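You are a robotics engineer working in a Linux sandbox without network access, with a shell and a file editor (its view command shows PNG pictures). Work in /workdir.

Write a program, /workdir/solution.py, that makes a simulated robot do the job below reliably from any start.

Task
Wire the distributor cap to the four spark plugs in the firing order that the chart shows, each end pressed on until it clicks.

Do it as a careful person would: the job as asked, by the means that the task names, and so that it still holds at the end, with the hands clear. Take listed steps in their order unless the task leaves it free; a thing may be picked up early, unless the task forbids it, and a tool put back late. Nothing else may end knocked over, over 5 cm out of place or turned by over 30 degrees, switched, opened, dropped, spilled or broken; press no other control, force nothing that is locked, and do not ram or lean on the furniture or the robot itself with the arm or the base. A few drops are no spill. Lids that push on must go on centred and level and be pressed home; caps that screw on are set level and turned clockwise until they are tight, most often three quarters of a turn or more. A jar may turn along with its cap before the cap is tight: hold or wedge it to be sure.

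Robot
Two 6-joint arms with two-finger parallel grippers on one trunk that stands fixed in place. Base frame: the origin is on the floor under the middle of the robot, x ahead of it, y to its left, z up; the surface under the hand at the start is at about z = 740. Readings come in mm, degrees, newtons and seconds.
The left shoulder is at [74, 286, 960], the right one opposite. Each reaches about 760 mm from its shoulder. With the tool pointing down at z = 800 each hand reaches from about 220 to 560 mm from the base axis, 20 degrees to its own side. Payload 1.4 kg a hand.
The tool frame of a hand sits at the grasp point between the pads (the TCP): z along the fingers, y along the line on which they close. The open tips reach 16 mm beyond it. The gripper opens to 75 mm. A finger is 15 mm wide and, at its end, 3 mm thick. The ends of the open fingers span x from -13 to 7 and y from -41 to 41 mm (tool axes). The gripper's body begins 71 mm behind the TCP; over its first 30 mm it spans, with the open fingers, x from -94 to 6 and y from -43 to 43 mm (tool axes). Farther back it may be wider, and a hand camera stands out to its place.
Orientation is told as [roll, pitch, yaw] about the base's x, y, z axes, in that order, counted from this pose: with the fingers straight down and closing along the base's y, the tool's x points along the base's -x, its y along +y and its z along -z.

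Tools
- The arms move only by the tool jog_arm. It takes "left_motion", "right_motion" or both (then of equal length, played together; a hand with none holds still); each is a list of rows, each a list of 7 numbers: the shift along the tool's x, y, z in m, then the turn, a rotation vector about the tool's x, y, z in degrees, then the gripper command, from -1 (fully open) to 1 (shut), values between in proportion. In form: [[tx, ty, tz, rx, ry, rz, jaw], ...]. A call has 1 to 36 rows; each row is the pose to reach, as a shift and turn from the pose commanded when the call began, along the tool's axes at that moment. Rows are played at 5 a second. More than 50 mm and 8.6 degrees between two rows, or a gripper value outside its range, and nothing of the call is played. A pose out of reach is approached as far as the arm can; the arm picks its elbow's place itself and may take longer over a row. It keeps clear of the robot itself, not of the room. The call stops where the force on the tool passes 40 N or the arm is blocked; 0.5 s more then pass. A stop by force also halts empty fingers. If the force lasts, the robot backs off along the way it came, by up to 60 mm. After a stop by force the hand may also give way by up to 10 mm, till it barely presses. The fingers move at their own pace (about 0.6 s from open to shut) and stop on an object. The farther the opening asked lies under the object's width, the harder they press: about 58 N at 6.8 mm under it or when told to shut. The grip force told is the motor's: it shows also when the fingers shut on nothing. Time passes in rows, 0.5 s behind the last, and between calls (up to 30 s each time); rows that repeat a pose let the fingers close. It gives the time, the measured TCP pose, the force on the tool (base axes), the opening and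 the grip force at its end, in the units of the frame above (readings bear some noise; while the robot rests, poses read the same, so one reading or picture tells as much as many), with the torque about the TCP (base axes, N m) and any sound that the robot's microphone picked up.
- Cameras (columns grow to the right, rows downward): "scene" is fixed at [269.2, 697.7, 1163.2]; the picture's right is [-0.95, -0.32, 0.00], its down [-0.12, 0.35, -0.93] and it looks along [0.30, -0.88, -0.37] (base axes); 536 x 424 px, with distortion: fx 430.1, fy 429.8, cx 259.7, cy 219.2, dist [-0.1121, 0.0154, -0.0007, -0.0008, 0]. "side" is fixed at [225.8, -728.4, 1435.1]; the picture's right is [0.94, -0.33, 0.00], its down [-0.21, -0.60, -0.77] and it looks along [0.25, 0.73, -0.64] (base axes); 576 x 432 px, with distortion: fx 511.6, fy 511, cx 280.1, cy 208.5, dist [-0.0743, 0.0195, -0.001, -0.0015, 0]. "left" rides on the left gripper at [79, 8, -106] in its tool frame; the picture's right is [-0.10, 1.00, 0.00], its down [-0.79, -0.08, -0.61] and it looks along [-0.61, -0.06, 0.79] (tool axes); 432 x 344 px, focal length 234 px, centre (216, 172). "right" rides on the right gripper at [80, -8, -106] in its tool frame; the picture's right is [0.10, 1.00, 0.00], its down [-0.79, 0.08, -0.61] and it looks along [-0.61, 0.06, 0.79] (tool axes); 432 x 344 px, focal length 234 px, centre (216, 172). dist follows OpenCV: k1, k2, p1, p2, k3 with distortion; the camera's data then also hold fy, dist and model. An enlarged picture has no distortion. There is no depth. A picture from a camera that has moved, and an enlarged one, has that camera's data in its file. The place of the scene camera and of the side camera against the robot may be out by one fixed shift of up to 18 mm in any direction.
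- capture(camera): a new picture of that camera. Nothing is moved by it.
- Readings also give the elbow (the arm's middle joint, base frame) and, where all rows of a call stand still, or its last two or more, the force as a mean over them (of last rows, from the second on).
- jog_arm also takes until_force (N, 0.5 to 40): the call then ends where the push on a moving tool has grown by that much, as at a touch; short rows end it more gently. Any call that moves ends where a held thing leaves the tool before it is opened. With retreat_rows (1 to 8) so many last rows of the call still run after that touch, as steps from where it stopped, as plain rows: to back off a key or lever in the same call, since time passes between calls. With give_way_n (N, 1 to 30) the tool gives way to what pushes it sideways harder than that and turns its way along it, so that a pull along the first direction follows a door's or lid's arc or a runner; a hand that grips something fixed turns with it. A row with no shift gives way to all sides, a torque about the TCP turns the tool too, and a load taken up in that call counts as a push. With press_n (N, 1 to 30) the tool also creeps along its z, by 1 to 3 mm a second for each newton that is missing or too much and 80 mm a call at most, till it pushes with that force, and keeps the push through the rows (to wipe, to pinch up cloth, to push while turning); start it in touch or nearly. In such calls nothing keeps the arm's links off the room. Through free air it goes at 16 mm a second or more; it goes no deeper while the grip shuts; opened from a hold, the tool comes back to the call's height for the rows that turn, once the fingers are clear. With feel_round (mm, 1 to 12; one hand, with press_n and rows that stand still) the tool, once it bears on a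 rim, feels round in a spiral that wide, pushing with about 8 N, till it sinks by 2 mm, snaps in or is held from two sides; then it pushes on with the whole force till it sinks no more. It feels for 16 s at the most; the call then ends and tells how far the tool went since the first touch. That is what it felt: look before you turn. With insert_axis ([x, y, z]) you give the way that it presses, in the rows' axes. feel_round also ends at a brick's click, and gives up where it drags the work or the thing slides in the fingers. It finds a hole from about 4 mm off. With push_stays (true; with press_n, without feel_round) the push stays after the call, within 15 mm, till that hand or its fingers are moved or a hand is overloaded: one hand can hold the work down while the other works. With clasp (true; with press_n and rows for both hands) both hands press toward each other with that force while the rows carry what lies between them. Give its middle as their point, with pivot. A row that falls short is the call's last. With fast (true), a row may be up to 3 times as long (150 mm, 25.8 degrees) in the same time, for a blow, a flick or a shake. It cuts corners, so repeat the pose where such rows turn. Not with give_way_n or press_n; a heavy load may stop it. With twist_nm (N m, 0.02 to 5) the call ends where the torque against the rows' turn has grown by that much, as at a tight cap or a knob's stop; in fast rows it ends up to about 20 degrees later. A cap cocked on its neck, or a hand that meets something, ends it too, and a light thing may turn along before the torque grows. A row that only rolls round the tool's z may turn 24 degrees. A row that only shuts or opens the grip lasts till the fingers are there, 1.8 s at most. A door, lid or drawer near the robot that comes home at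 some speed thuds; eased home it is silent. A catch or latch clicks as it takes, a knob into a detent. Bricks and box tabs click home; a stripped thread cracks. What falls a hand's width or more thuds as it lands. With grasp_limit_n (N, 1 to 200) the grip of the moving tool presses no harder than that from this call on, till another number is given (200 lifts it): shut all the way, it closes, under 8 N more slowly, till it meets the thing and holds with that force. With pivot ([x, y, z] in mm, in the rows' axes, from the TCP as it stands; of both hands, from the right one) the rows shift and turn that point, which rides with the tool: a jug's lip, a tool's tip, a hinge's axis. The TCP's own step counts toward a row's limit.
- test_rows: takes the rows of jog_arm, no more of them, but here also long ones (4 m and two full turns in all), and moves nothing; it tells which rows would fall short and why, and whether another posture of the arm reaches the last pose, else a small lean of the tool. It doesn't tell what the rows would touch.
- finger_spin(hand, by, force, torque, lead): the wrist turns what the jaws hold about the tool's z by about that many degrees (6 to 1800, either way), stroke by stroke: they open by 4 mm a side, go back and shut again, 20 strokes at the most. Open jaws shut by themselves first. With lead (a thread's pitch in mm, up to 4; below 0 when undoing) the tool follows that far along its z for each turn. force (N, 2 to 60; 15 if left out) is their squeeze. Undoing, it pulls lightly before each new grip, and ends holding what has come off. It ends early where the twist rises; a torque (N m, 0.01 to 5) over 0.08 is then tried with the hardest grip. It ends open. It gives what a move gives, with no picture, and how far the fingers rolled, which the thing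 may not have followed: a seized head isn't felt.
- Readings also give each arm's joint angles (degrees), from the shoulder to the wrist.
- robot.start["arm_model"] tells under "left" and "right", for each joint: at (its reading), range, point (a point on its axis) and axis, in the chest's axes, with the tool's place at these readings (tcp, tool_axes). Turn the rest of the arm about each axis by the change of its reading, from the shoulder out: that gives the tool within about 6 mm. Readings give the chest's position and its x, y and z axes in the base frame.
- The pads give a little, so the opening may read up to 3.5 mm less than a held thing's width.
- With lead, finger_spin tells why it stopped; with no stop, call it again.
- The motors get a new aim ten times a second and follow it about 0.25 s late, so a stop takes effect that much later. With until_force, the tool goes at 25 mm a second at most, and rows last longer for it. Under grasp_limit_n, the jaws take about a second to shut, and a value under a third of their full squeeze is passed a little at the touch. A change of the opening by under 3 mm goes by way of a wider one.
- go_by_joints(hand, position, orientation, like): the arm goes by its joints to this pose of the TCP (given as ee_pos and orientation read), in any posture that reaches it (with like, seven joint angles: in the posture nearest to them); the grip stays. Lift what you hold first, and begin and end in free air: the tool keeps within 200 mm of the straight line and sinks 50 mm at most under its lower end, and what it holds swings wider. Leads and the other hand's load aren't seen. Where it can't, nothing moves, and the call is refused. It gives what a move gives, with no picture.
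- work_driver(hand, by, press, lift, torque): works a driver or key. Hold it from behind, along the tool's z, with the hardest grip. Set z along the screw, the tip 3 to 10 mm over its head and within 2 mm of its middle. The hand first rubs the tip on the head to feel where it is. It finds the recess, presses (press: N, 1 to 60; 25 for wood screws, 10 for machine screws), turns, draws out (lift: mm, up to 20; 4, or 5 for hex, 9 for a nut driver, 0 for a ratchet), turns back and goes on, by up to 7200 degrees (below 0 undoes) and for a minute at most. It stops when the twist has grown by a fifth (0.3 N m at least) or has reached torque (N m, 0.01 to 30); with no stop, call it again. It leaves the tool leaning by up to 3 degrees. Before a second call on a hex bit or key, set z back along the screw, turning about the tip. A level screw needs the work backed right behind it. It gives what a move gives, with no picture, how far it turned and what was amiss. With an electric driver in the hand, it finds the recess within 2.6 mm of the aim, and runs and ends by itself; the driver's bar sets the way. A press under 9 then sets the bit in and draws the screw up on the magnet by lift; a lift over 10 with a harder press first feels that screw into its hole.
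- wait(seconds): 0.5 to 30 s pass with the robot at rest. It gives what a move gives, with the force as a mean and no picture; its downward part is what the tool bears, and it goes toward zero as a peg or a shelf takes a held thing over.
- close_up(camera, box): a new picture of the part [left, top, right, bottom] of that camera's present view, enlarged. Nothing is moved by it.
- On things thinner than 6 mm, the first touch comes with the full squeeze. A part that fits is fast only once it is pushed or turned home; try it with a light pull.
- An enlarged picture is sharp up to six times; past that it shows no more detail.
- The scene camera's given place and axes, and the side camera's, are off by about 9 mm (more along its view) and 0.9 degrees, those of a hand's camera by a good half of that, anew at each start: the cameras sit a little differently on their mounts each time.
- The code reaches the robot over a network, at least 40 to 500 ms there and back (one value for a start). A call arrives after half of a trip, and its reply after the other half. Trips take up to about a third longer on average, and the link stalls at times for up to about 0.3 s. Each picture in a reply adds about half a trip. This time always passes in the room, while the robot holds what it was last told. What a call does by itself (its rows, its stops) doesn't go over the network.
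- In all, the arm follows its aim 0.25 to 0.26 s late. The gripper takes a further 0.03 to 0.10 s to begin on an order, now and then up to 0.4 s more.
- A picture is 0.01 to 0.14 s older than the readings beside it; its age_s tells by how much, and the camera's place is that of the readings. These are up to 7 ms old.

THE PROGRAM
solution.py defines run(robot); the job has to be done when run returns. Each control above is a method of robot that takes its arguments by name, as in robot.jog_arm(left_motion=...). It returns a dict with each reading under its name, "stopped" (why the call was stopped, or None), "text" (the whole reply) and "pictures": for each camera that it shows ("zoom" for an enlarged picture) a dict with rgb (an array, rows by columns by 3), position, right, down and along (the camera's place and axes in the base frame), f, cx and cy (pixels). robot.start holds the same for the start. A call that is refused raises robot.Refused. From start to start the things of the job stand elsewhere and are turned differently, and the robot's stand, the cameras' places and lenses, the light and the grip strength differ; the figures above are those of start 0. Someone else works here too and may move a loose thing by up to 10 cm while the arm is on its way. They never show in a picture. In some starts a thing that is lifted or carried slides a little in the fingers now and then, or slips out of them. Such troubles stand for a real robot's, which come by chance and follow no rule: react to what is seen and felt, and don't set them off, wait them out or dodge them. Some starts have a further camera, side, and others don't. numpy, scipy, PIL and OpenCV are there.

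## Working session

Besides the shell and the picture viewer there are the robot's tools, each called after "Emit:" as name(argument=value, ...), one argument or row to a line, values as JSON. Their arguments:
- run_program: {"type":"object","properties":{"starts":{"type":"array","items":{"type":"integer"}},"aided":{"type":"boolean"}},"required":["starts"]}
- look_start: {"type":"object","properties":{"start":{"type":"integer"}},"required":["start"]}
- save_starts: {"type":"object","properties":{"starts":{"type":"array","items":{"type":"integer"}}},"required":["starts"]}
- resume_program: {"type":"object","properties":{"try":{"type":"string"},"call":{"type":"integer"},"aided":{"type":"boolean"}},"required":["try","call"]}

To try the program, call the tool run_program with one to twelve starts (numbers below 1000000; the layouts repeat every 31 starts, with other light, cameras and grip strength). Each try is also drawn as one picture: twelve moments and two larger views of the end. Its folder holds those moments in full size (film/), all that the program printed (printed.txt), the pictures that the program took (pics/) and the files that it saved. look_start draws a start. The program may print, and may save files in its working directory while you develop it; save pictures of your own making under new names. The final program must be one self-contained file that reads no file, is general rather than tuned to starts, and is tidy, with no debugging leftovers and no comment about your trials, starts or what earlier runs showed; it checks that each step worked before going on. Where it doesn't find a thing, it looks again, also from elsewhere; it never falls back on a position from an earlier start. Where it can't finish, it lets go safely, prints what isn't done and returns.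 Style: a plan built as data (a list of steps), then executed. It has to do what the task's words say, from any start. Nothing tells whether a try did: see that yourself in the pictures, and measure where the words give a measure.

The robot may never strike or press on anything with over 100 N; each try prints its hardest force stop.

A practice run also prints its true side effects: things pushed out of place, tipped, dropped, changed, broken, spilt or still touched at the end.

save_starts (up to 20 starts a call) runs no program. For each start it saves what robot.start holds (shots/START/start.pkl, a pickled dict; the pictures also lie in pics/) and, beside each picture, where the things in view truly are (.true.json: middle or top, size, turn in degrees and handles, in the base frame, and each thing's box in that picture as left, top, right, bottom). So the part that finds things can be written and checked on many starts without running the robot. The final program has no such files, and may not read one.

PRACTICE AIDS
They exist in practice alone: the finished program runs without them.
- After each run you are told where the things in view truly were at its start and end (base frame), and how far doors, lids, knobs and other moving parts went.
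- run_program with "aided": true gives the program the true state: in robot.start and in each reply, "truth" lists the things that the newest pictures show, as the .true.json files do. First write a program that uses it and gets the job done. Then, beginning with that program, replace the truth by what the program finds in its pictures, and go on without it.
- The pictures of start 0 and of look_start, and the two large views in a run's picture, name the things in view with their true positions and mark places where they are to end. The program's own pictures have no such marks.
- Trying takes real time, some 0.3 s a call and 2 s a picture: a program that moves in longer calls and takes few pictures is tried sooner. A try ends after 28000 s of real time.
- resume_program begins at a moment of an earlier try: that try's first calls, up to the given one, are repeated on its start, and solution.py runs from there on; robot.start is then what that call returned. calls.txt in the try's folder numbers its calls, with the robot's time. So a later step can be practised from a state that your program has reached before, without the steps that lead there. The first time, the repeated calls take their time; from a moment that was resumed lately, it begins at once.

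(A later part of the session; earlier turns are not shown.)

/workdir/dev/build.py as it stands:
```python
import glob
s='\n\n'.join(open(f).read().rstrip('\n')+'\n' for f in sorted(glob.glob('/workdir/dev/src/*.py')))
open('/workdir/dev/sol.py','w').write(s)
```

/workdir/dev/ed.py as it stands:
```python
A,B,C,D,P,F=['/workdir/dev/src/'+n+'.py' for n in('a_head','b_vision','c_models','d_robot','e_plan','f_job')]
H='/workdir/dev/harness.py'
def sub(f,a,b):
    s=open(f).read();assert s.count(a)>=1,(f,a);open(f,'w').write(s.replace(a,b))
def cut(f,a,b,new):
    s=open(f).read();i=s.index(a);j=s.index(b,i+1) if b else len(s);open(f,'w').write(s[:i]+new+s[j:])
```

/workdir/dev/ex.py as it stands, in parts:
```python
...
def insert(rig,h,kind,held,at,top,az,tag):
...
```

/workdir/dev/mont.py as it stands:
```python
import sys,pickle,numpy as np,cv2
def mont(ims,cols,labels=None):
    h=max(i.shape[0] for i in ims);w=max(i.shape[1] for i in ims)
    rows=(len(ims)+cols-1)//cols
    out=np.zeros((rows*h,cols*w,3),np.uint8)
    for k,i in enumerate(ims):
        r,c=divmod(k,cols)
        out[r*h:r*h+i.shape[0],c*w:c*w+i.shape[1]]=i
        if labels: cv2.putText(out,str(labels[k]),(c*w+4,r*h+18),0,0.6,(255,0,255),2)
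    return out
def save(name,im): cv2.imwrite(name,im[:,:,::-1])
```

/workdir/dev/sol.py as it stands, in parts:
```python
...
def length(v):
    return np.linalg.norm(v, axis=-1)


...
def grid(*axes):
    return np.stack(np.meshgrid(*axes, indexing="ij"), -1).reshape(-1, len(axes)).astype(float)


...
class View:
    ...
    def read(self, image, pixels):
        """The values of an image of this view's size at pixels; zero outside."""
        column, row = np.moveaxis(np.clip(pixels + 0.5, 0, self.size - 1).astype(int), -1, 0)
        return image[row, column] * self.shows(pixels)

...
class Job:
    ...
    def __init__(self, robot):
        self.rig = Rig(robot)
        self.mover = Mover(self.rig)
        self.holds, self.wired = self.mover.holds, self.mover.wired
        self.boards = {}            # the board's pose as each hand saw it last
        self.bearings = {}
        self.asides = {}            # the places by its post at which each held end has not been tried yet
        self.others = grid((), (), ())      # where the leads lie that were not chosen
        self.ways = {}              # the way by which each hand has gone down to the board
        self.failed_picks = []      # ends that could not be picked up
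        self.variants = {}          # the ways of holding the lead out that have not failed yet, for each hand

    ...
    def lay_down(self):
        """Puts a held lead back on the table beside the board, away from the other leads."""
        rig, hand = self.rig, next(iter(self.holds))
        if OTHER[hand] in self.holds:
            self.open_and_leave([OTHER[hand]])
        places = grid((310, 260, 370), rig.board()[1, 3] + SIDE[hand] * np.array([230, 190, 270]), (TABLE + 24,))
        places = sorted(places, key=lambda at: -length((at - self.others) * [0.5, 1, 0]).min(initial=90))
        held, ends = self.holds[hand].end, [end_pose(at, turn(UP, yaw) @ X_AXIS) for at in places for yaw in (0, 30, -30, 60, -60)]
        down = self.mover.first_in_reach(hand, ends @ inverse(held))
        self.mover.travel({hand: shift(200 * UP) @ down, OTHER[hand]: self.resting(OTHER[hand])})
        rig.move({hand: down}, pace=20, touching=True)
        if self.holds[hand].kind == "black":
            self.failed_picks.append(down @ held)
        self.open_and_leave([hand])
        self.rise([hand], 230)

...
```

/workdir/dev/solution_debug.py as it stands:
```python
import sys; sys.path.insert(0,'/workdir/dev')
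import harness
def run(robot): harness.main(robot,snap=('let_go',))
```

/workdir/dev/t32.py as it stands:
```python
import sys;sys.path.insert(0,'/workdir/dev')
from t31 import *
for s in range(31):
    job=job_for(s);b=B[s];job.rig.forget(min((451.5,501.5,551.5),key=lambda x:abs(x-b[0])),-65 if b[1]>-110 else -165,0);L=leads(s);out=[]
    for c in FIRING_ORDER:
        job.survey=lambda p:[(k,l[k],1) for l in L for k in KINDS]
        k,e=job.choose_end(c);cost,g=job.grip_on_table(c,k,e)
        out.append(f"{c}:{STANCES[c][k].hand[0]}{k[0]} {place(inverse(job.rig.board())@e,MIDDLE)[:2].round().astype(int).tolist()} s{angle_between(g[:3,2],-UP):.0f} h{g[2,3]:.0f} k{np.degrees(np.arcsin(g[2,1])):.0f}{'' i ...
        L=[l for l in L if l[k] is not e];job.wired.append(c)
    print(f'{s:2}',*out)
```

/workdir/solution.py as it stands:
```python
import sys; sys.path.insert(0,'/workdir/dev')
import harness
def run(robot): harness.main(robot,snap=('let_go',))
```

```bash
cd /workdir; export OMP_NUM_THREADS=1; python3 dev/build.py; time python3 dev/fake.py 2>&1 | tail -30; time python3 dev/t32.py 2>&1 | tail -40
```

```text
[1, 3, 4] right black 440 -60
  grip 0.0
  min [-209.  147.  250.   50.   57. -129.   69.] 0.46 0.8
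  min [-209.  147.  250.   50.   57. -129.   69.] 0.46 0.8
  min [-209.  145.  249.   50.   57. -129.   69.] 0.46 0.6
   {'black': np.int64(86), 'orange': np.int64(-48)} {'right': array([29. , 29. , 30.3]), 'left': array([38.9,  2.8, 27.8])} [(array([  0.,   0., -19.]), np.float64(252.46311303811387)), (array([  9.4,  -3.4, -19. ]), np.float64(10.473099920061514))]
[1, 3, 4] right black 495 -180
  grip 0.0
  min [-196.  107.  273.   53.   71. -130.   69.] 0.3 0.8
  min [-196.  107.  273.   53.   71. -130.   69.] 0.3 0.8
  min [-195.  106.  272.   53.   71. -131.   69.] 0.3 0.6
   {'black': np.int64(76), 'orange': np.int64(-36)} {'right': array([15. , 26.9, 27.6]), 'left': array([56.5, 30.3, 61. ])} [(array([  0.,   0., -19.]), np.float64(291.2669049287013)), (array([  0.,  -0., -19.]), np.float64(35.23439643802233))]
[1, 3, 4] left orange 554 -61
  grip 0.0
  min [-196.  309.  255.   53.  -83.  130.   75.] 0.1 0.8
  min [-196.  309.  255.   53.  -83.  130.   75.] 0.1 0.8
  min [-197.  309.  255.   53.  -83.  130.   75.] 0.09 0.5
   {'orange': np.int64(-22), 'black': np.int64(84)} {'right': array([16.7, 16.7, 18.2]), 'left': array([57.7, 49.4, 55.5])} [(array([  0.,   0., -19.]), np.float64(339.9310659586584)), (array([  0.,  -0., -19.]), np.float64(83.54008049013278))]
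[1, 3, 4] left orange 440 -60
  grip 0.0
  min [-183.  401.  254.   52.  -57.  120.   78.] 0.24 0.8
  min [-183.  401.  254.   52.  -57.  120.   78.] 0.24 0.8
  min [-185.  398.  252.   52.  -59.  122.   77.] 0.22 0.6
   {'orange': np.int64(-48), 'black': np.int64(86)} {'right': array([14.3, 14.3, 16.3]), 'left': array([40.9, 17.1, 33.8])} [(array([  0.,   0., -19.]), np.float64(240.0925210568305)), (array([  5.6,  -2.1, -19. ]), np.float64(17.00524945441044))]
[1, 3, 4] left orange 495 -180
  grip 0.0
  min [-200.  350.  274.   52.  -72.  129.   75.] 0.09 0.9
  min [-200.  350.  274.   52.  -72.  129.   75.] 0.09 0.8
  min [-199.  350.  275.   52.  -73.  130.   75.] 0.09 0.6
   {'orange': np.int64(-22), 'black': np.int64(78)} {'right': array([13.2, 13.2, 13.9]), 'left': array([45.3, 30.5, 50.3])} [(array([  0.,   0., -19.]), np.float64(280.76603227540204)), (array([  0.,  -0., -19.]), np.float64(40.43178328539854))]
 0 1:lo [-226, 235] s62 h23 k0 c0         3:ro [-222, -184] s62 h23 k0 c0        4:lb [-262, 164] s62 h23 k0 c0         2:rb [-61, -285] s78 h19 k0 c4        
 1 1:lo [-60, 250] s70 h19 k0 c2          3:ro [-233, -184] s62 h23 k0 c0        4:lb [-250, 152] s62 h23 k0 c0         2:rb [-144, -245] s70 h23 k0 c1       
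 2 1:lo [-120, 153] s78 h23 k0 c2         3:ro [-224, -297] s62 h23 k0 c0        4:ro [-238, -139] s70 h23 k0 c1        2:lo [-108, 240] s70 h23 k-10 c2      
 3 1:lo [-226, 221] s62 h23 k0 c0         3:ro [-234, -213] s62 h23 k0 c0        4:lb [-48, 230] s70 h23 k0 c1          2:rb [-222, -274] s62 h23 k0 c0       
 4 1:lo [-122, 280] s70 h23 k0 c1         3:ro [-128, -215] s70 h23 k0 c1        4:lb [-194, 211] s70 h23 k0 c1         2:rb [-212, -278] s62 h23 k0 c0       
 5 1:lo [-122, 157] s78 h23 k0 c2         3:ro [-244, -130] s70 h23 k0 c1        4:lb [-252, 302] s62 h23 k0 c0         2:rb [-176, -251] s62 h23 k-10 c2     
 6 1:lo [-248, 148] s78 h23 k0 c2         3:ro [-75, -202] s70 h23 k0 c1         4:ro [-220, -317] s62 h23 k0 c0        2:lo [-36, 282] s70 h23 k-10 c2       
 7 1:lo [-118, 184] s62 h23 k0 c0         3:ro [-119, -202] s62 h23 k0 c0        4:ro [-118, -305] s62 h23 k0 c0        2:lo [-222, 261] s62 h23 k0 c0        
 8 1:lo [-232, 102] s105 h23 k0 c6        3:ro [-188, -235] s62 h23 k0 c0        4:ro [-92, -217] s78 h23 k0 c2         2:lo [-174, 286] s70 h23 k0 c1        
 9 1:lo [-196, 274] s62 h23 k0 c0         3:ro [-135, -292] s62 h23 k0 c0        4:ro [-92, -215] s62 h23 k0 c0         2:lo [-66, 159] s70 h23 k0 c1         
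10 1:lo [-143, 173] s62 h23 k0 c0         3:ro [-106, -298] s78 h23 k0 c3        4:ro [-252, -104] s70 h23 k0 c1        2:lo [-98, 284] s78 h23 k0 c2         
11 1:lo [-256, 237] s62 h23 k-10 c2       3:ro [-198, -207] s62 h23 k0 c0        4:lb [-119, 218] s62 h23 k0 c0         2:rb [-80, -242] s62 h23 k0 c0        
12 1:rb [-76, -276] s78 h23 k0 c2         3:ro [-226, -109] s105 h23 k0 c6       4:lb [-236, 160] s62 h23 k0 c0         2:lo [-218, 240] s62 h23 k0 c0        
13 1:lo [-220, 124] s97 h23 k0 c6         3:ro [-220, -212] s62 h23 k0 c0        4:ro [-80, -297] s70 h23 k0 c1         2:lo [-134, 283] s62 h23 k0 c0        
14 1:lo [-228, 131] s70 h23 k0 c2         3:ro [-160, -203] s62 h23 k0 c0        4:lb [-136, 219] s62 h23 k0 c0         2:rb [-40, -270] s70 h23 k0 c1        
15 1:lo [-202, 279] s62 h23 k0 c0         3:ro [-242, -151] s70 h23 k10 c2       4:lb [-97, 219] s62 h23 k0 c0          2:rb [-172, -275] s64 h23 k-20 c3     
16 1:lo [-262, 168] s62 h23 k0 c0         3:ro [-230, -121] s70 h23 k0 c1        4:ro [-78, -277] s70 h23 k0 c1         2:lo [-178, 176] s79 h23 k-20 c5      
17 1:lo [-158, 263] s62 h23 k0 c0         3:ro [-180, -307] s64 h23 k-20 c3      4:ro [-212, -139] s90 h23 k-10 c6      2:lo [-48, 186] s90 h23 k0 c5         
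18 1:lo [-222, 187] s62 h23 k0 c0         3:ro [-222, -204] s62 h23 k0 c0        4:ro [-218, -304] s62 h23 k0 c0        2:lo [-38, 174] s93 h23 k0 c5         
19 1:lo [-85, 269] s78 h23 k0 c2          3:ro [-256, -151] s62 h23 k0 c0        4:ro [-248, -296] s62 h23 k-10 c2      2:lo [-36, 189] s90 h23 k0 c5         
20 1:lo [-66, 278] s70 h23 k0 c1          3:lb [-212, 190] s62 h23 k0 c0         4:ro [-201, -309] s64 h23 k-20 c3      2:rb [-92, -230] s70 h23 k0 c1        
21 1:lo [-258, 200] s62 h23 k0 c0         3:ro [-184, -261] s62 h23 k0 c0        4:ro [-62, -217] s78 h23 k0 c2         2:lo [-150, 174] s70 h23 k0 c1        
22 1:lo [-226, -80] s84 h23 k10R c14      3:ro [-180, -299] s62 h23 k0 c0        4:lb [-153, 320] s62 h23 k0 c0         2:lo [-202, 150] s62 h23 k0 c0        
23 1:lo [-148, 249] s62 h23 k0 c0         3:ro [-254, -194] s62 h23 k0 c0        4:lb [-214, 139] s71 h19 k-20 c5       2:rb [-86, -262] s70 h23 k0 c1        
24 1:lo [-234, 114] s90 h23 k0 c5         3:ro [-224, -226] s62 h23 k0 c0        4:ro [-34, -289] s84 h23 k0 c4         2:lo [-195, 259] s62 h23 k0 c0        
25 1:lo [-234, 163] s78 h19 k0 c4         3:ro [-216, -139] s97 h23 k0 c6        4:ro [-113, -265] s62 h23 k0 c0        2:lo [-97, 293] s70 h23 k0 c1         
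26 1:lo [-234, 154] s70 h23 k-10 c2       3:ro [-134, -280] s70 h23 k0 c1        4:ro [-90, -233] s78 h23 k0 c2         2:lo [-100, 167] s70 h23 k-10 c2      
27 1:lo [-222, 134] s70 h23 k0 c1         3:ro [-154, -204] s70 h23 k0 c1        4:ro [-242, -260] s62 h23 k0 c0        2:lo [-132, 151] s71 h23 k-20 c4      
28 1:lo [-124, 245] s70 h19 k0 c2         3:ro [-225, -134] s97 h23 k0 c6        4:ro [-178, -254] s62 h23 k0 c0        2:lo [-183, 155] s62 h23 k0 c0        
29 1:lo [-230, 133] s71 h23 k-20 c4       3:ro [-175, -267] s62 h23 k0 c0        4:ro [-224, -127] s71 h23 k20 c4       2:lo [-214, 257] s62 h23 k0 c0        
30 1:lo [-240, 59] s105 h23 k0 c6         3:ro [-260, -70] s90 h23 k0 c5         4:ro [-176, -281] s62 h23 k0 c0        2:lo [-132, 274] s70 h23 k0 c1        
real	1m40.112s
user	1m36.449s
sys	0m2.833s

real	2m6.012s
user	1m58.967s
sys	0m5.824s
```

```bash
cd /workdir; export OMP_NUM_THREADS=1; python3 - <<'E'
import sys;sys.path.insert(0,'dev')
from ed import *
sub(F,'''        self.boards = {}            # the board's pose as each hand saw it last
        self.bearings = {}
        self.asides = {}            # the places by its post at which each held end has not been tried yet
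        self.others = grid((), (), ())      # where the leads lie that were not chosen
''','''        self.boards = {}            # the board's pose as each hand saw it last
        self.bearings = {}          # the bearing of the fingers at the board, for each kind of end
        self.asides = {}            # the places by its post at which each held end has not been tried yet
        self.others = []            # where the leads lie that were not chosen
''')
sub(F,'''places = sorted(places, key=lambda at: -length((at - self.others) * [0.5, 1, 0]).min(initial=90))''','''places = sorted(places, key=lambda at: -min([90] + [length((at - other) * [0.5, 1, 0]) for other in self.others]))''')
E
python3 dev/build.py; cp dev/sol.py solution.py; python3 -c "
import ast;ast.parse(open('/workdir/solution.py').read())"; wc solution.py
```

```text
 1624 10926 86666 solution.py
```

Emit:
run_program(
  starts=[64],
)

```text
start 64: the program ran to its end; ended at 379 s after 262 calls; force stops 0; side effects: none; picture: runs/026_start64/film.png
truly, at the start (base frame, mm): ignition lead middle [539.0, 211.0, 745.0]; black lead end middle [437.0, 223.0, 748.0], turned -83.0 degrees; orange lead end middle [443.0, 175.0, 749.0], turned -83.0 degrees; ignition lead middle [531.0, 113.0, 745.0]; black lead end middle [430.0, 136.0, 748.0], turned -89.0 degrees; orange lead end middle [432.0, 88.0, 749.0], turned -89.0 degrees; ignition lead middle [407.0, -212.0, 747.0]; black lead end middle [316.0, -157.0, 748.0], turned -95.0 degrees; orange lead end middle [313.0, -204.0, 749.0], turned -95.0 degrees; ignition lead middle [413.0, -305.0, 745.0]; black lead end middle [310.0, -317.0, 748.0], turned -70.0 degrees; orange lead end middle [327.0, -362.0, 749.0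], turned -70.0 degrees
truly, at the end (base frame, mm): ignition lead middle [483.0, -71.0, 942.0]; black lead end middle [574.0, -88.0, 883.0], turned -162.0 degrees; orange lead end middle [417.0, -39.0, 824.0], turned -113.0 degrees; ignition lead middle [455.0, -40.0, 941.0]; black lead end middle [528.0, -88.0, 883.0], turned -177.0 degrees; orange lead end middle [417.0, 13.0, 824.0], turned -113.0 degrees; ignition lead middle [475.0, -106.0, 930.0]; black lead end middle [528.0, -42.0, 883.0], turned -26.0 degrees; orange lead end middle [418.0, -91.0, 824.0], turned -74.0 degrees; ignition lead middle [489.0, -99.0, 939.0]; black lead end middle [574.0, -42.0, 883.0], turned -100.0 degrees; orange lead end middle [418.0, -143.0, 824.0], turned -60.0 degrees
share 3: the hanging black end was not seen
All four leads are on.
```

```bash
cd /workdir; ls runs/026_start64 | head; cp -r dev/src dev/src_027; cp solution.py dev/solution_026.py; cp dev/solution_debug.py solution.py
```

```text
calls.txt
film
film.png
pics
printed.txt
solution.py
```

Emit:
run_program(
  starts=[107,112,113,114,119,120,109,100,101,108,97,98],
  aided=true,
)

```text
start 107: the program ran to its end; ended at 410 s after 264 calls; force stops 0; side effects: none; picture: runs/027_start107/film.png
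truly, at the start (base frame, mm): ignition lead middle [371.0, 102.0, 745.0]; black lead end middle [269.0, 114.0, 748.0], turned -83.0 degrees; orange lead end middle [274.0, 66.0, 749.0], turned -83.0 degrees; ignition lead middle [456.0, 101.0, 747.0]; black lead end middle [365.0, 154.0, 748.0], turned -106.0 degrees; orange lead end middle [352.0, 94.0, 750.0], turned -100.0 degrees; ignition lead middle [444.0, -266.0, 745.0]; black lead end middle [351.0, -221.0, 748.0], turned -102.0 degrees; orange lead end middle [341.0, -268.0, 749.0], turned -103.0 degrees; ignition lead middle [559.0, -305.0, 745.0]; black lead end middle [461.0, -335.0, 748.0], turned -59.0 degrees; orange lead end middle [486.0, -376.0, 749.0], turned -60.0 degrees
truly, at the end (base frame, mm): ignition lead middle [403.0, -36.0, 940.0]; black lead end middle [478.0, -87.0, 883.0], turned -174.0 degrees; orange lead end middle [368.0, 12.0, 824.0], turned -122.0 degrees; ignition lead middle [439.0, -101.0, 934.0]; black lead end middle [524.0, -43.0, 883.0], turned 2.0 degrees; orange lead end middle [369.0, -143.0, 824.0], turned -17.0 degrees; ignition lead middle [415.0, -77.0, 942.0]; black lead end middle [479.0, -42.0, 883.0], turned -89.0 degrees; orange lead end middle [367.0, -91.0, 824.0], turned -37.0 degrees; ignition lead middle [431.0, -63.0, 940.0]; black lead end middle [524.0, -88.0, 883.0], turned -2.0 degrees; orange lead end middle [368.0, -39.0, 824.0], turned 39.0 degrees
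share 4: there is no room to take the hanging end
All four leads are on.

start 112: the program ran to its end; ended at 379 s after 261 calls; force stops 0; side effects: none; picture: runs/027_start112/film.png
truly, at the start (base frame, mm): ignition lead middle [562.0, 240.0, 748.0]; black lead end middle [460.0, 247.0, 749.0], turned -80.0 degrees; orange lead end middle [466.0, 204.0, 749.0], turned -83.0 degrees; ignition lead middle [583.0, 198.0, 747.0]; black lead end middle [499.0, 142.0, 749.0], turned -44.0 degrees; orange lead end middle [516.0, 124.0, 749.0], turned -55.0 degrees; ignition lead middle [398.0, -229.0, 745.0]; black lead end middle [313.0, -171.0, 748.0], turned -110.0 degrees; orange lead end middle [296.0, -216.0, 749.0], turned -111.0 degrees; ignition lead middle [406.0, -351.0, 745.0]; black lead end middle [310.0, -314.0, 748.0], turned -98.0 degrees; orange lead end middle [304.0, -361.0, 749.0], turned -98.0 degrees
truly, at the end (base frame, mm): ignition lead middle [486.0, -68.0, 943.0]; black lead end middle [574.0, -88.0, 883.0], turned -155.0 degrees; orange lead end middle [418.0, -39.0, 824.0], turned -112.0 degrees; ignition lead middle [456.0, -33.0, 944.0]; black lead end middle [529.0, -88.0, 883.0], turned -173.0 degrees; orange lead end middle [417.0, 13.0, 824.0], turned 150.0 degrees; ignition lead middle [467.0, -85.0, 943.0]; black lead end middle [529.0, -42.0, 883.0], turned -105.0 degrees; orange lead end middle [418.0, -91.0, 824.0], turned -70.0 degrees; ignition lead middle [493.0, -105.0, 939.0]; black lead end middle [574.0, -42.0, 883.0], turned -118.0 degrees; orange lead end middle [418.0, -143.0, 824.0], turned -65.0 degrees
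All four leads are on.

start 113: the program ran to its end; ended at 373 s after 241 calls; force stops 0; side effects: none; picture: runs/027_start113/film.png
truly, at the start (base frame, mm): ignition lead middle [530.0, 253.0, 745.0]; black lead end middle [427.0, 260.0, 748.0], turned -80.0 degrees; orange lead end middle [435.0, 213.0, 749.0], turned -80.0 degrees; ignition lead middle [392.0, 131.0, 745.0]; black lead end middle [289.0, 125.0, 748.0], turned -73.0 degrees; orange lead end middle [304.0, 79.0, 749.0], turned -73.0 degrees; ignition lead middle [510.0, -316.0, 745.0]; black lead end middle [409.0, -295.0, 748.0], turned -88.0 degrees; orange lead end middle [411.0, -343.0, 749.0], turned -89.0 degrees; ignition lead middle [404.0, -365.0, 748.0]; black lead end middle [312.0, -326.0, 749.0], turned -102.0 degrees; orange lead end middle [301.0, -374.0, 749.0], turned -104.0 degrees
truly, at the end (base frame, mm): ignition lead middle [406.0, -34.0, 942.0]; black lead end middle [478.0, -87.0, 883.0], turned -173.0 degrees; orange lead end middle [368.0, 12.0, 824.0], turned -127.0 degrees; ignition lead middle [409.0, -78.0, 945.0]; black lead end middle [479.0, -42.0, 883.0], turned -162.0 degrees; orange lead end middle [367.0, -91.0, 824.0], turned -96.0 degrees; ignition lead middle [435.0, -61.0, 941.0]; black lead end middle [524.0, -88.0, 883.0], turned -3.0 degrees; orange lead end middle [369.0, -39.0, 824.0], turned 35.0 degrees; ignition lead middle [438.0, -93.0, 939.0]; black lead end middle [524.0, -42.0, 883.0], turned -105.0 degrees; orange lead end middle [369.0, -142.0, 826.0], turned -24.0 degrees
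All four leads are on.

start 114: the program ran to its end; ended at 431 s after 272 calls; force stops 0; side effects: none; picture: runs/027_start114/film.png
truly, at the start (base frame, mm): ignition lead middle [349.0, 42.0, 748.0]; black lead end middle [259.0, 81.0, 749.0], turned -108.0 degrees; orange lead end middle [244.0, 35.0, 749.0], turned -108.0 degrees; ignition lead middle [452.0, 24.0, 745.0]; black lead end middle [354.0, 57.0, 749.0], turned -95.0 degrees; orange lead end middle [351.0, 9.0, 749.0], turned -95.0 degrees; ignition lead middle [541.0, -366.0, 745.0]; black lead end middle [443.0, -335.0, 748.0], turned -94.0 degrees; orange lead end middle [440.0, -382.0, 749.0], turned -95.0 degrees; ignition lead middle [402.0, -403.0, 745.0]; black lead end middle [298.0, -382.0, 748.0], turned -68.0 degrees; orange lead end middle [317.0, -426.0, 749.0], turned -67.0 degrees
truly, at the end (base frame, mm): ignition lead middle [413.0, -132.0, 942.0]; black lead end middle [478.0, -187.0, 883.0], turned -171.0 degrees; orange lead end middle [367.0, -88.0, 824.0], turned -117.0 degrees; ignition lead middle [434.0, -171.0, 942.0]; black lead end middle [525.0, -188.0, 883.0], turned -162.0 degrees; orange lead end middle [367.0, -140.0, 824.0], turned -127.0 degrees; ignition lead middle [443.0, -205.0, 939.0]; black lead end middle [524.0, -142.0, 883.0], turned -122.0 degrees; orange lead end middle [368.0, -243.0, 824.0], turned -57.0 degrees; ignition lead middle [428.0, -207.0, 925.0]; black lead end middle [479.0, -142.0, 883.0], turned -100.0 degrees; orange lead end middle [367.0, -191.0, 824.0], turned -37.0 degrees
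line_up 4 orange: the orange end sits badly between the fingers
All four leads are on.

start 119: the program ran to its end; ended at 431 s after 277 calls; force stops 0; side effects: none; picture: runs/027_start119/film.png
truly, at the start (base frame, mm): ignition lead middle [420.0, 96.0, 752.0]; black lead end middle [325.0, 136.0, 749.0], turned -99.0 degrees; orange lead end middle [318.0, 89.0, 749.0], turned -100.0 degrees; ignition lead middle [530.0, 168.0, 745.0]; black lead end middle [429.0, 145.0, 748.0], turned -64.0 degrees; orange lead end middle [451.0, 102.0, 749.0], turned -64.0 degrees; ignition lead middle [567.0, -275.0, 747.0]; black lead end middle [474.0, -228.0, 748.0], turned -99.0 degrees; orange lead end middle [462.0, -298.0, 750.0], turned -91.0 degrees; ignition lead middle [499.0, -284.0, 745.0]; black lead end middle [397.0, -301.0, 749.0], turned -67.0 degrees; orange lead end middle [418.0, -345.0, 749.0], turned -67.0 degrees
truly, at the end (base frame, mm): ignition lead middle [453.0, -42.0, 940.0]; black lead end middle [529.0, -88.0, 883.0], turned -179.0 degrees; orange lead end middle [418.0, 12.0, 824.0], turned -113.0 degrees; ignition lead middle [485.0, -70.0, 943.0]; black lead end middle [574.0, -88.0, 883.0], turned -152.0 degrees; orange lead end middle [418.0, -40.0, 824.0], turned -113.0 degrees; ignition lead middle [491.0, -105.0, 939.0]; black lead end middle [574.0, -43.0, 883.0], turned -127.0 degrees; orange lead end middle [418.0, -143.0, 824.0], turned -79.0 degrees; ignition lead middle [467.0, -84.0, 943.0]; black lead end middle [529.0, -42.0, 883.0], turned -98.0 degrees; orange lead end middle [417.0, -91.0, 824.0], turned -70.0 degrees
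pick_up 4: the orange end is no longer where it was seen
pick_up 4: joint 4 at its end (1 is at the shoulder)
All four leads are on.

start 120: the program ran to its end; ended at 492 s after 271 calls; force stops 0; side effects: none; picture: runs/027_start120/film.png
truly, at the start (base frame, mm): ignition lead middle [425.0, 105.0, 755.0]; black lead end middle [325.0, 118.0, 748.0], turned -83.0 degrees; orange lead end middle [330.0, 69.0, 750.0], turned -85.0 degrees; ignition lead middle [521.0, 107.0, 745.0]; black lead end middle [421.0, 134.0, 748.0], turned -92.0 degrees; orange lead end middle [420.0, 86.0, 749.0], turned -92.0 degrees; ignition lead middle [491.0, -226.0, 745.0]; black lead end middle [387.0, -223.0, 748.0], turned -77.0 degrees; orange lead end middle [398.0, -269.0, 749.0], turned -77.0 degrees; ignition lead middle [411.0, -332.0, 745.0]; black lead end middle [323.0, -279.0, 748.0], turned -107.0 degrees; orange lead end middle [309.0, -325.0, 749.0], turned -107.0 degrees
truly, at the end (base frame, mm): ignition lead middle [458.0, -35.0, 941.0]; black lead end middle [528.0, -88.0, 883.0], turned 179.0 degrees; orange lead end middle [418.0, 12.0, 824.0], turned -102.0 degrees; ignition lead middle [486.0, -69.0, 943.0]; black lead end middle [575.0, -88.0, 883.0], turned -157.0 degrees; orange lead end middle [418.0, -39.0, 824.0], turned -113.0 degrees; ignition lead middle [467.0, -85.0, 943.0]; black lead end middle [529.0, -42.0, 883.0], turned -106.0 degrees; orange lead end middle [417.0, -91.0, 824.0], turned -73.0 degrees; ignition lead middle [492.0, -106.0, 939.0]; black lead end middle [574.0, -43.0, 883.0], turned -117.0 degrees; orange lead end middle [418.0, -143.0, 824.0], turned -65.0 degrees
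All four leads are on.

start 109: the program ran to its end; ended at 411 s after 281 calls; force stops 0; side effects: none; picture: runs/027_start109/film.png
truly, at the start (base frame, mm): ignition lead middle [339.0, 121.0, 756.0]; black lead end middle [242.0, 151.0, 748.0], turned -92.0 degrees; orange lead end middle [240.0, 103.0, 749.0], turned -94.0 degrees; ignition lead middle [428.0, 97.0, 745.0]; black lead end middle [349.0, 152.0, 748.0], turned -122.0 degrees; orange lead end middle [324.0, 111.0, 749.0], turned -122.0 degrees; ignition lead middle [361.0, -210.0, 754.0]; black lead end middle [283.0, -140.0, 749.0], turned -106.0 degrees; orange lead end middle [271.0, -186.0, 749.0], turned -105.0 degrees; ignition lead middle [519.0, -304.0, 745.0]; black lead end middle [417.0, -294.0, 748.0], turned -82.0 degrees; orange lead end middle [424.0, -342.0, 749.0], turned -82.0 degrees
truly, at the end (base frame, mm): ignition lead middle [410.0, -33.0, 943.0]; black lead end middle [478.0, -88.0, 883.0], turned 180.0 degrees; orange lead end middle [369.0, 12.0, 824.0], turned -132.0 degrees; ignition lead middle [441.0, -56.0, 943.0]; black lead end middle [525.0, -88.0, 883.0], turned -148.0 degrees; orange lead end middle [367.0, -39.0, 824.0], turned 142.0 degrees; ignition lead middle [442.0, -115.0, 929.0]; black lead end middle [525.0, -42.0, 883.0], turned -110.0 degrees; orange lead end middle [368.0, -142.0, 824.0], turned -40.0 degrees; ignition lead middle [420.0, -83.0, 944.0]; black lead end middle [479.0, -42.0, 883.0], turned -117.0 degrees; orange lead end middle [368.0, -91.0, 824.0], turned -56.0 degrees
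line_up 2 orange: the orange end sits badly between the fingers
All four leads are on.

start 100: the program ran to its end; ended at 378 s after 241 calls; force stops 0; side effects: none; picture: runs/027_start100/film.png
truly, at the start (base frame, mm): ignition lead middle [333.0, 204.0, 745.0]; black lead end middle [237.0, 243.0, 748.0], turned -99.0 degrees; orange lead end middle [230.0, 196.0, 749.0], turned -99.0 degrees; ignition lead middle [433.0, 100.0, 745.0]; black lead end middle [342.0, 137.0, 748.0], turned -104.0 degrees; orange lead end middle [333.0, 119.0, 749.0], turned -117.0 degrees; ignition lead middle [437.0, -304.0, 751.0]; black lead end middle [404.0, -201.0, 755.0], turned -146.0 degrees; orange lead end middle [332.0, -267.0, 749.0], turned -124.0 degrees; ignition lead middle [428.0, -321.0, 747.0]; black lead end middle [326.0, -308.0, 753.0], turned -82.0 degrees; orange lead end middle [334.0, -370.0, 749.0], turned -76.0 degrees
truly, at the end (base frame, mm): ignition lead middle [386.0, -68.0, 943.0]; black lead end middle [474.0, -88.0, 883.0], turned -149.0 degrees; orange lead end middle [318.0, -39.0, 824.0], turned -140.0 degrees; ignition lead middle [360.0, -37.0, 944.0]; black lead end middle [428.0, -88.0, 883.0], turned 178.0 degrees; orange lead end middle [319.0, 13.0, 824.0], turned -160.0 degrees; ignition lead middle [397.0, -105.0, 937.0]; black lead end middle [474.0, -42.0, 883.0], turned -116.0 degrees; orange lead end middle [318.0, -142.0, 824.0], turned -22.0 degrees; ignition lead middle [374.0, -86.0, 941.0]; black lead end middle [429.0, -42.0, 883.0], turned -99.0 degrees; orange lead end middle [318.0, -91.0, 824.0], turned -21.0 degrees
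All four leads are on.

start 101: the program ran to its end; ended at 439 s after 260 calls; force stops 0; side effects: none; picture: runs/027_start101/film.png
truly, at the start (base frame, mm): ignition lead middle [480.0, 133.0, 745.0]; black lead end middle [384.0, 169.0, 748.0], turned -97.0 degrees; orange lead end middle [378.0, 121.0, 749.0], turned -97.0 degrees; ignition lead middle [420.0, -35.0, 751.0]; black lead end middle [322.0, -15.0, 749.0], turned -94.0 degrees; orange lead end middle [319.0, -63.0, 749.0], turned -93.0 degrees; ignition lead middle [562.0, -389.0, 745.0]; black lead end middle [473.0, -337.0, 748.0], turned -107.0 degrees; orange lead end middle [460.0, -382.0, 749.0], turned -107.0 degrees; ignition lead middle [439.0, -331.0, 753.0]; black lead end middle [342.0, -358.0, 749.0], turned -62.0 degrees; orange lead end middle [364.0, -400.0, 749.0], turned -62.0 degrees
truly, at the end (base frame, mm): ignition lead middle [481.0, -167.0, 943.0]; black lead end middle [574.0, -188.0, 883.0], turned -163.0 degrees; orange lead end middle [418.0, -140.0, 824.0], turned -113.0 degrees; ignition lead middle [460.0, -128.0, 943.0]; black lead end middle [528.0, -188.0, 883.0], turned -173.0 degrees; orange lead end middle [417.0, -88.0, 824.0], turned 151.0 degrees; ignition lead middle [491.0, -203.0, 938.0]; black lead end middle [574.0, -143.0, 883.0], turned -81.0 degrees; orange lead end middle [418.0, -243.0, 824.0], turned -46.0 degrees; ignition lead middle [464.0, -179.0, 942.0]; black lead end middle [529.0, -142.0, 883.0], turned -96.0 degrees; orange lead end middle [418.0, -191.0, 824.0], turned -60.0 degrees
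All four leads are on.

start 108: the program ran to its end; ended at 418 s after 243 calls; force stops 0; side effects: none; picture: runs/027_start108/film.png
truly, at the start (base frame, mm): ignition lead middle [346.0, 182.0, 753.0]; black lead end middle [275.0, 255.0, 749.0], turned -121.0 degrees; orange lead end middle [250.0, 214.0, 749.0], turned -122.0 degrees; ignition lead middle [451.0, 192.0, 745.0]; black lead end middle [355.0, 154.0, 748.0], turned -55.0 degrees; orange lead end middle [383.0, 115.0, 749.0], turned -55.0 degrees; ignition lead middle [301.0, -205.0, 748.0]; black lead end middle [201.0, -169.0, 748.0], turned -81.0 degrees; orange lead end middle [210.0, -216.0, 749.0], turned -80.0 degrees; ignition lead middle [357.0, -407.0, 745.0]; black lead end middle [279.0, -340.0, 749.0], turned -117.0 degrees; orange lead end middle [257.0, -384.0, 749.0], turned -117.0 degrees
truly, at the end (base frame, mm): ignition lead middle [361.0, -23.0, 944.0]; black lead end middle [428.0, -87.0, 883.0], turned -175.0 degrees; orange lead end middle [319.0, 13.0, 824.0], turned -164.0 degrees; ignition lead middle [389.0, -110.0, 937.0]; black lead end middle [474.0, -42.0, 883.0], turned -177.0 degrees; orange lead end middle [317.0, -143.0, 824.0], turned -83.0 degrees; ignition lead middle [377.0, -103.0, 929.0]; black lead end middle [429.0, -42.0, 883.0], turned -103.0 degrees; orange lead end middle [318.0, -91.0, 824.0], turned -23.0 degrees; ignition lead middle [392.0, -50.0, 938.0]; black lead end middle [475.0, -88.0, 883.0], turned 1.0 degrees; orange lead end middle [319.0, -39.0, 825.0], turned 9.0 degrees
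All four leads are on.

start 97: the program ran to its end; ended at 397 s after 252 calls; force stops 0; side effects: none; picture: runs/027_start97/film.png
truly, at the start (base frame, mm): ignition lead middle [516.0, 271.0, 745.0]; black lead end middle [414.0, 260.0, 748.0], turned -70.0 degrees; orange lead end middle [430.0, 215.0, 749.0], turned -71.0 degrees; ignition lead middle [440.0, 95.0, 745.0]; black lead end middle [357.0, 146.0, 748.0], turned -119.0 degrees; orange lead end middle [335.0, 104.0, 749.0], turned -119.0 degrees; ignition lead middle [523.0, -256.0, 745.0]; black lead end middle [423.0, -232.0, 748.0], turned -90.0 degrees; orange lead end middle [423.0, -280.0, 749.0], turned -90.0 degrees; ignition lead middle [441.0, -362.0, 745.0]; black lead end middle [339.0, -343.0, 748.0], turned -87.0 degrees; orange lead end middle [342.0, -391.0, 749.0], turned -87.0 degrees
truly, at the end (base frame, mm): ignition lead middle [460.0, -54.0, 936.0]; black lead end middle [529.0, -88.0, 883.0], turned 180.0 degrees; orange lead end middle [419.0, 11.0, 824.0], turned -117.0 degrees; ignition lead middle [490.0, -110.0, 938.0]; black lead end middle [573.0, -43.0, 883.0], turned -166.0 degrees; orange lead end middle [418.0, -143.0, 824.0], turned -123.0 degrees; ignition lead middle [457.0, -76.0, 944.0]; black lead end middle [528.0, -42.0, 884.0], turned -87.0 degrees; orange lead end middle [418.0, -91.0, 824.0], turned -70.0 degrees; ignition lead middle [483.0, -51.0, 940.0]; black lead end middle [574.0, -87.0, 883.0], turned -14.0 degrees; orange lead end middle [417.0, -39.0, 824.0], turned 41.0 degrees
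All four leads are on.

start 98: the program ran to its end; ended at 380 s after 251 calls; force stops 0; side effects: none; picture: runs/027_start98/film.png
truly, at the start (base frame, mm): ignition lead middle [345.0, 96.0, 745.0]; black lead end middle [250.0, 137.0, 748.0], turned -100.0 degrees; orange lead end middle [242.0, 90.0, 749.0], turned -100.0 degrees; ignition lead middle [479.0, 12.0, 745.0]; black lead end middle [380.0, 40.0, 748.0], turned -92.0 degrees; orange lead end middle [379.0, -8.0, 749.0], turned -92.0 degrees; ignition lead middle [355.0, -304.0, 751.0]; black lead end middle [266.0, -248.0, 749.0], turned -102.0 degrees; orange lead end middle [257.0, -295.0, 749.0], turned -102.0 degrees; ignition lead middle [390.0, -497.0, 745.0]; black lead end middle [325.0, -416.0, 748.0], turned -128.0 degrees; orange lead end middle [296.0, -454.0, 749.0], turned -128.0 degrees
truly, at the end (base frame, mm): ignition lead middle [404.0, -157.0, 932.0]; black lead end middle [479.0, -188.0, 883.0], turned 178.0 degrees; orange lead end middle [368.0, -88.0, 824.0], turned -116.0 degrees; ignition lead middle [438.0, -210.0, 938.0]; black lead end middle [524.0, -143.0, 883.0], turned -172.0 degrees; orange lead end middle [368.0, -243.0, 824.0], turned -100.0 degrees; ignition lead middle [416.0, -190.0, 939.0]; black lead end middle [478.0, -142.0, 883.0], turned -102.0 degrees; orange lead end middle [367.0, -191.0, 824.0], turned -35.0 degrees; ignition lead middle [434.0, -148.0, 938.0]; black lead end middle [524.0, -187.0, 883.0], turned -15.0 degrees; orange lead end middle [368.0, -138.0, 824.0], turned 23.0 degrees
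All four leads are on.
```

```bash
cd /workdir; ls runs/027_start113 | head -20; grep -n "== \|SEATED\|!!\|tip\|force" runs/027_start113/notes.txt | sed -n '/carry (4/,/pick_up (2/p'; cat dev/dbg.py | head -60
```

```text
calls.txt
cases.pkl
d007_001_board.jpg
d009_002_board.jpg
d011_003_board.jpg
d014_004_board.jpg
d016_005_board.jpg
d018_006_board.jpg
d030_007_look_closely.jpg
d040_008_find_hanging_end.jpg
d040_009_find_hanging_end.jpg
d040_010_find_hanging_end.jpg
d041_011_find_hanging_end.jpg
d043_012_look_closely.jpg
d045_013_look_closely.jpg
d047_014_look_closely.jpg
d054_015_board.jpg
d054_016_line_up.jpg
d056_017_board.jpg
d056_018_line_up.jpg
181:[156] == carry (4,) t 241.2
183:[160] == line_up (4, 'black') t 251.1
186:[162]   held [ 3.2 -0.1 -1.4] slant 72 tip [-0.8 -2.3 23. ] true ([479.0, -42.0, 883.0], 0) bearing -86
187:[162] == line_up (4, 'orange') t 251.1
191:[164]   held [-2.4 -0.1  7.6] slant 66 tip [ 0.6 -2.2 26.2] true ([370.0, -144.0, 870.0], 6) bearing 52
192:[164] == enter (4, 'black') t 251.1
195:[168]   held [ 3.2 -0.1 -1.5] slant 72 tip [-0.8  0.4  3.9] true ([525.0, -41.0, 899.0], 1) bearing -86
196:[168]   tip [-0.8  0.4  3.9]
197:[169]   tip [-0.1 -0.5 -5.4]
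198:[169] == enter (4, 'orange') t 260.4
202:[172]   held [-2.2 -0.2  7.5] slant 65 tip [ 1.1 -0.3  5.8] true ([367.0, -143.0, 850.0], 3) bearing 52
203:[172]   tip [ 1.1 -0.3  5.8]
204:[173]   tip [-1.2  1.3 -8.4]
205:[173] == press (4, 'black') t 266.4
206:[173]   tip [-0.2 -0.6 -5.6]
207:[173]   tip [-0.2 -0.6 -5.6]
208:[173]   force [  0.  -0. -19.] 297
209:[174]   !! None | heard snap | w 15.2 16.7
210:[175]   SEATED black [  0.5  -0.2 -12.4]
211:[175] == press (4, 'orange') t 269.9
212:[175]   tip [-1.2  1.2 -8.5]
213:[175]   tip [-1.2  1.2 -8.5]
214:[175]   force [  0.   0. -19.] 70
215:[177]   !! None | heard snap | w 15.2 16.7
216:[177]   SEATED orange [  2.    0.4 -18.8]
217:[177] == let_go (4,) t 273.3
218:[182] == pick_up (2,) t 281.0
import sys,pickle,time,copy;sys.path.insert(0,'/workdir/dev')
from sol import *
import sol
from mont import mont,save
np.set_printoptions(suppress=True,precision=1,linewidth=200)
def pack(r):
    r=dict(r)
    if r.get('pictures'): r['pictures']={k:{**p,'rgb':cv2.imencode('.png',p['rgb'])[1]} for k,p in r['pictures'].items()}
    return r
def unpack(r):
    r=dict(r)
    if r.get('pictures'): r['pictures']={k:{**p,'rgb':p['rgb'] if p['rgb'].ndim==3 else cv2.imdecode(p['rgb'],1)} for k,p in r['pictures'].items()}
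    return r
def load(run): return [(n,k,unpack(r)) for n,k,r in pickle.load(open(f'/workdir/runs/{run}/log.pkl','rb'))]
_f=None
def note(*a):
    global _f
    if _f is None:_f=open('notes.txt','w')
    print(*a,file=_f,flush=True)
def image(view,sc=2): return cv2.resize(np.clip(view.rgb,0,255).astype(np.uint8),None,fx=sc,fy=sc,interpolation=cv2.INTER_CUBIC)
def overlay(im,view,shape,pose,sc=2,reach=3):
    p,n,k=shape.outline(view,pose)
    if len(p):
        w=place(pose,p);o,wt=match_edges(view,w,n,k,reach)
        for u,a,b in zip(view.project(w),o,wt):
            cv2.circle(im,tuple(int(round(x*4)) for x in (u+.5)*sc-.5),4,(0,255,0) if b>.5 and abs(a)<1.2 else (255,0,255),-1,shift=2)
    return im
def draw(view,shape,pose,sc=2): return overlay(image(view,sc),view,shape,pose,sc)
def truth_end(t):
    a=np.radians(t['yaw']+90);return end_pose(np.array(t['centre'],float),np.array([np.cos(a),np.sin(a),0]))
class Tap:
    """records every call; answers the first n calls from an earlier log"""
    def __init__(s,robot,run=None,n=0):
        s.old=load(run)[:n+1] if run else [('start',{},robot.start)]
        s._r=robot;s.start=s.old[0][2];s.Refused=getattr(robot,'Refused',KeyError);s.log=[s.old[0]]
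    def __getattr__(s,name):
        def g(**kw):
            k=len(s.log)
            if k<len(s.old):
                assert s.old[k][0]==name,(k,name,s.old[k][0])
                r=s.old[k][2]
            else:
                if s._r is None: raise StopIteration
                r=getattr(s._r,name)(**kw)
            s.log.append((name,kw,r));return r
        return g
    def dump(s): pickle.dump([(n,k,pack(r)) for n,k,r in s.log],open('log.pkl','wb'))
def cases(run):
    L=load(run)
    for c in pickle.load(open(f'/workdir/runs/{run}/cases.pkl','rb')):
        c['calls']=[v[0] for v in c['views']];c['hand']=c['views'][0][1];c['truth']=L[c['calls'][0]][2].get('truth',[]);c['run']=run
        c['views']=[View(list(L[k][2]['pictures'].values())[0],p,b) for k,h,p,b in c['views']]
        yield c
```

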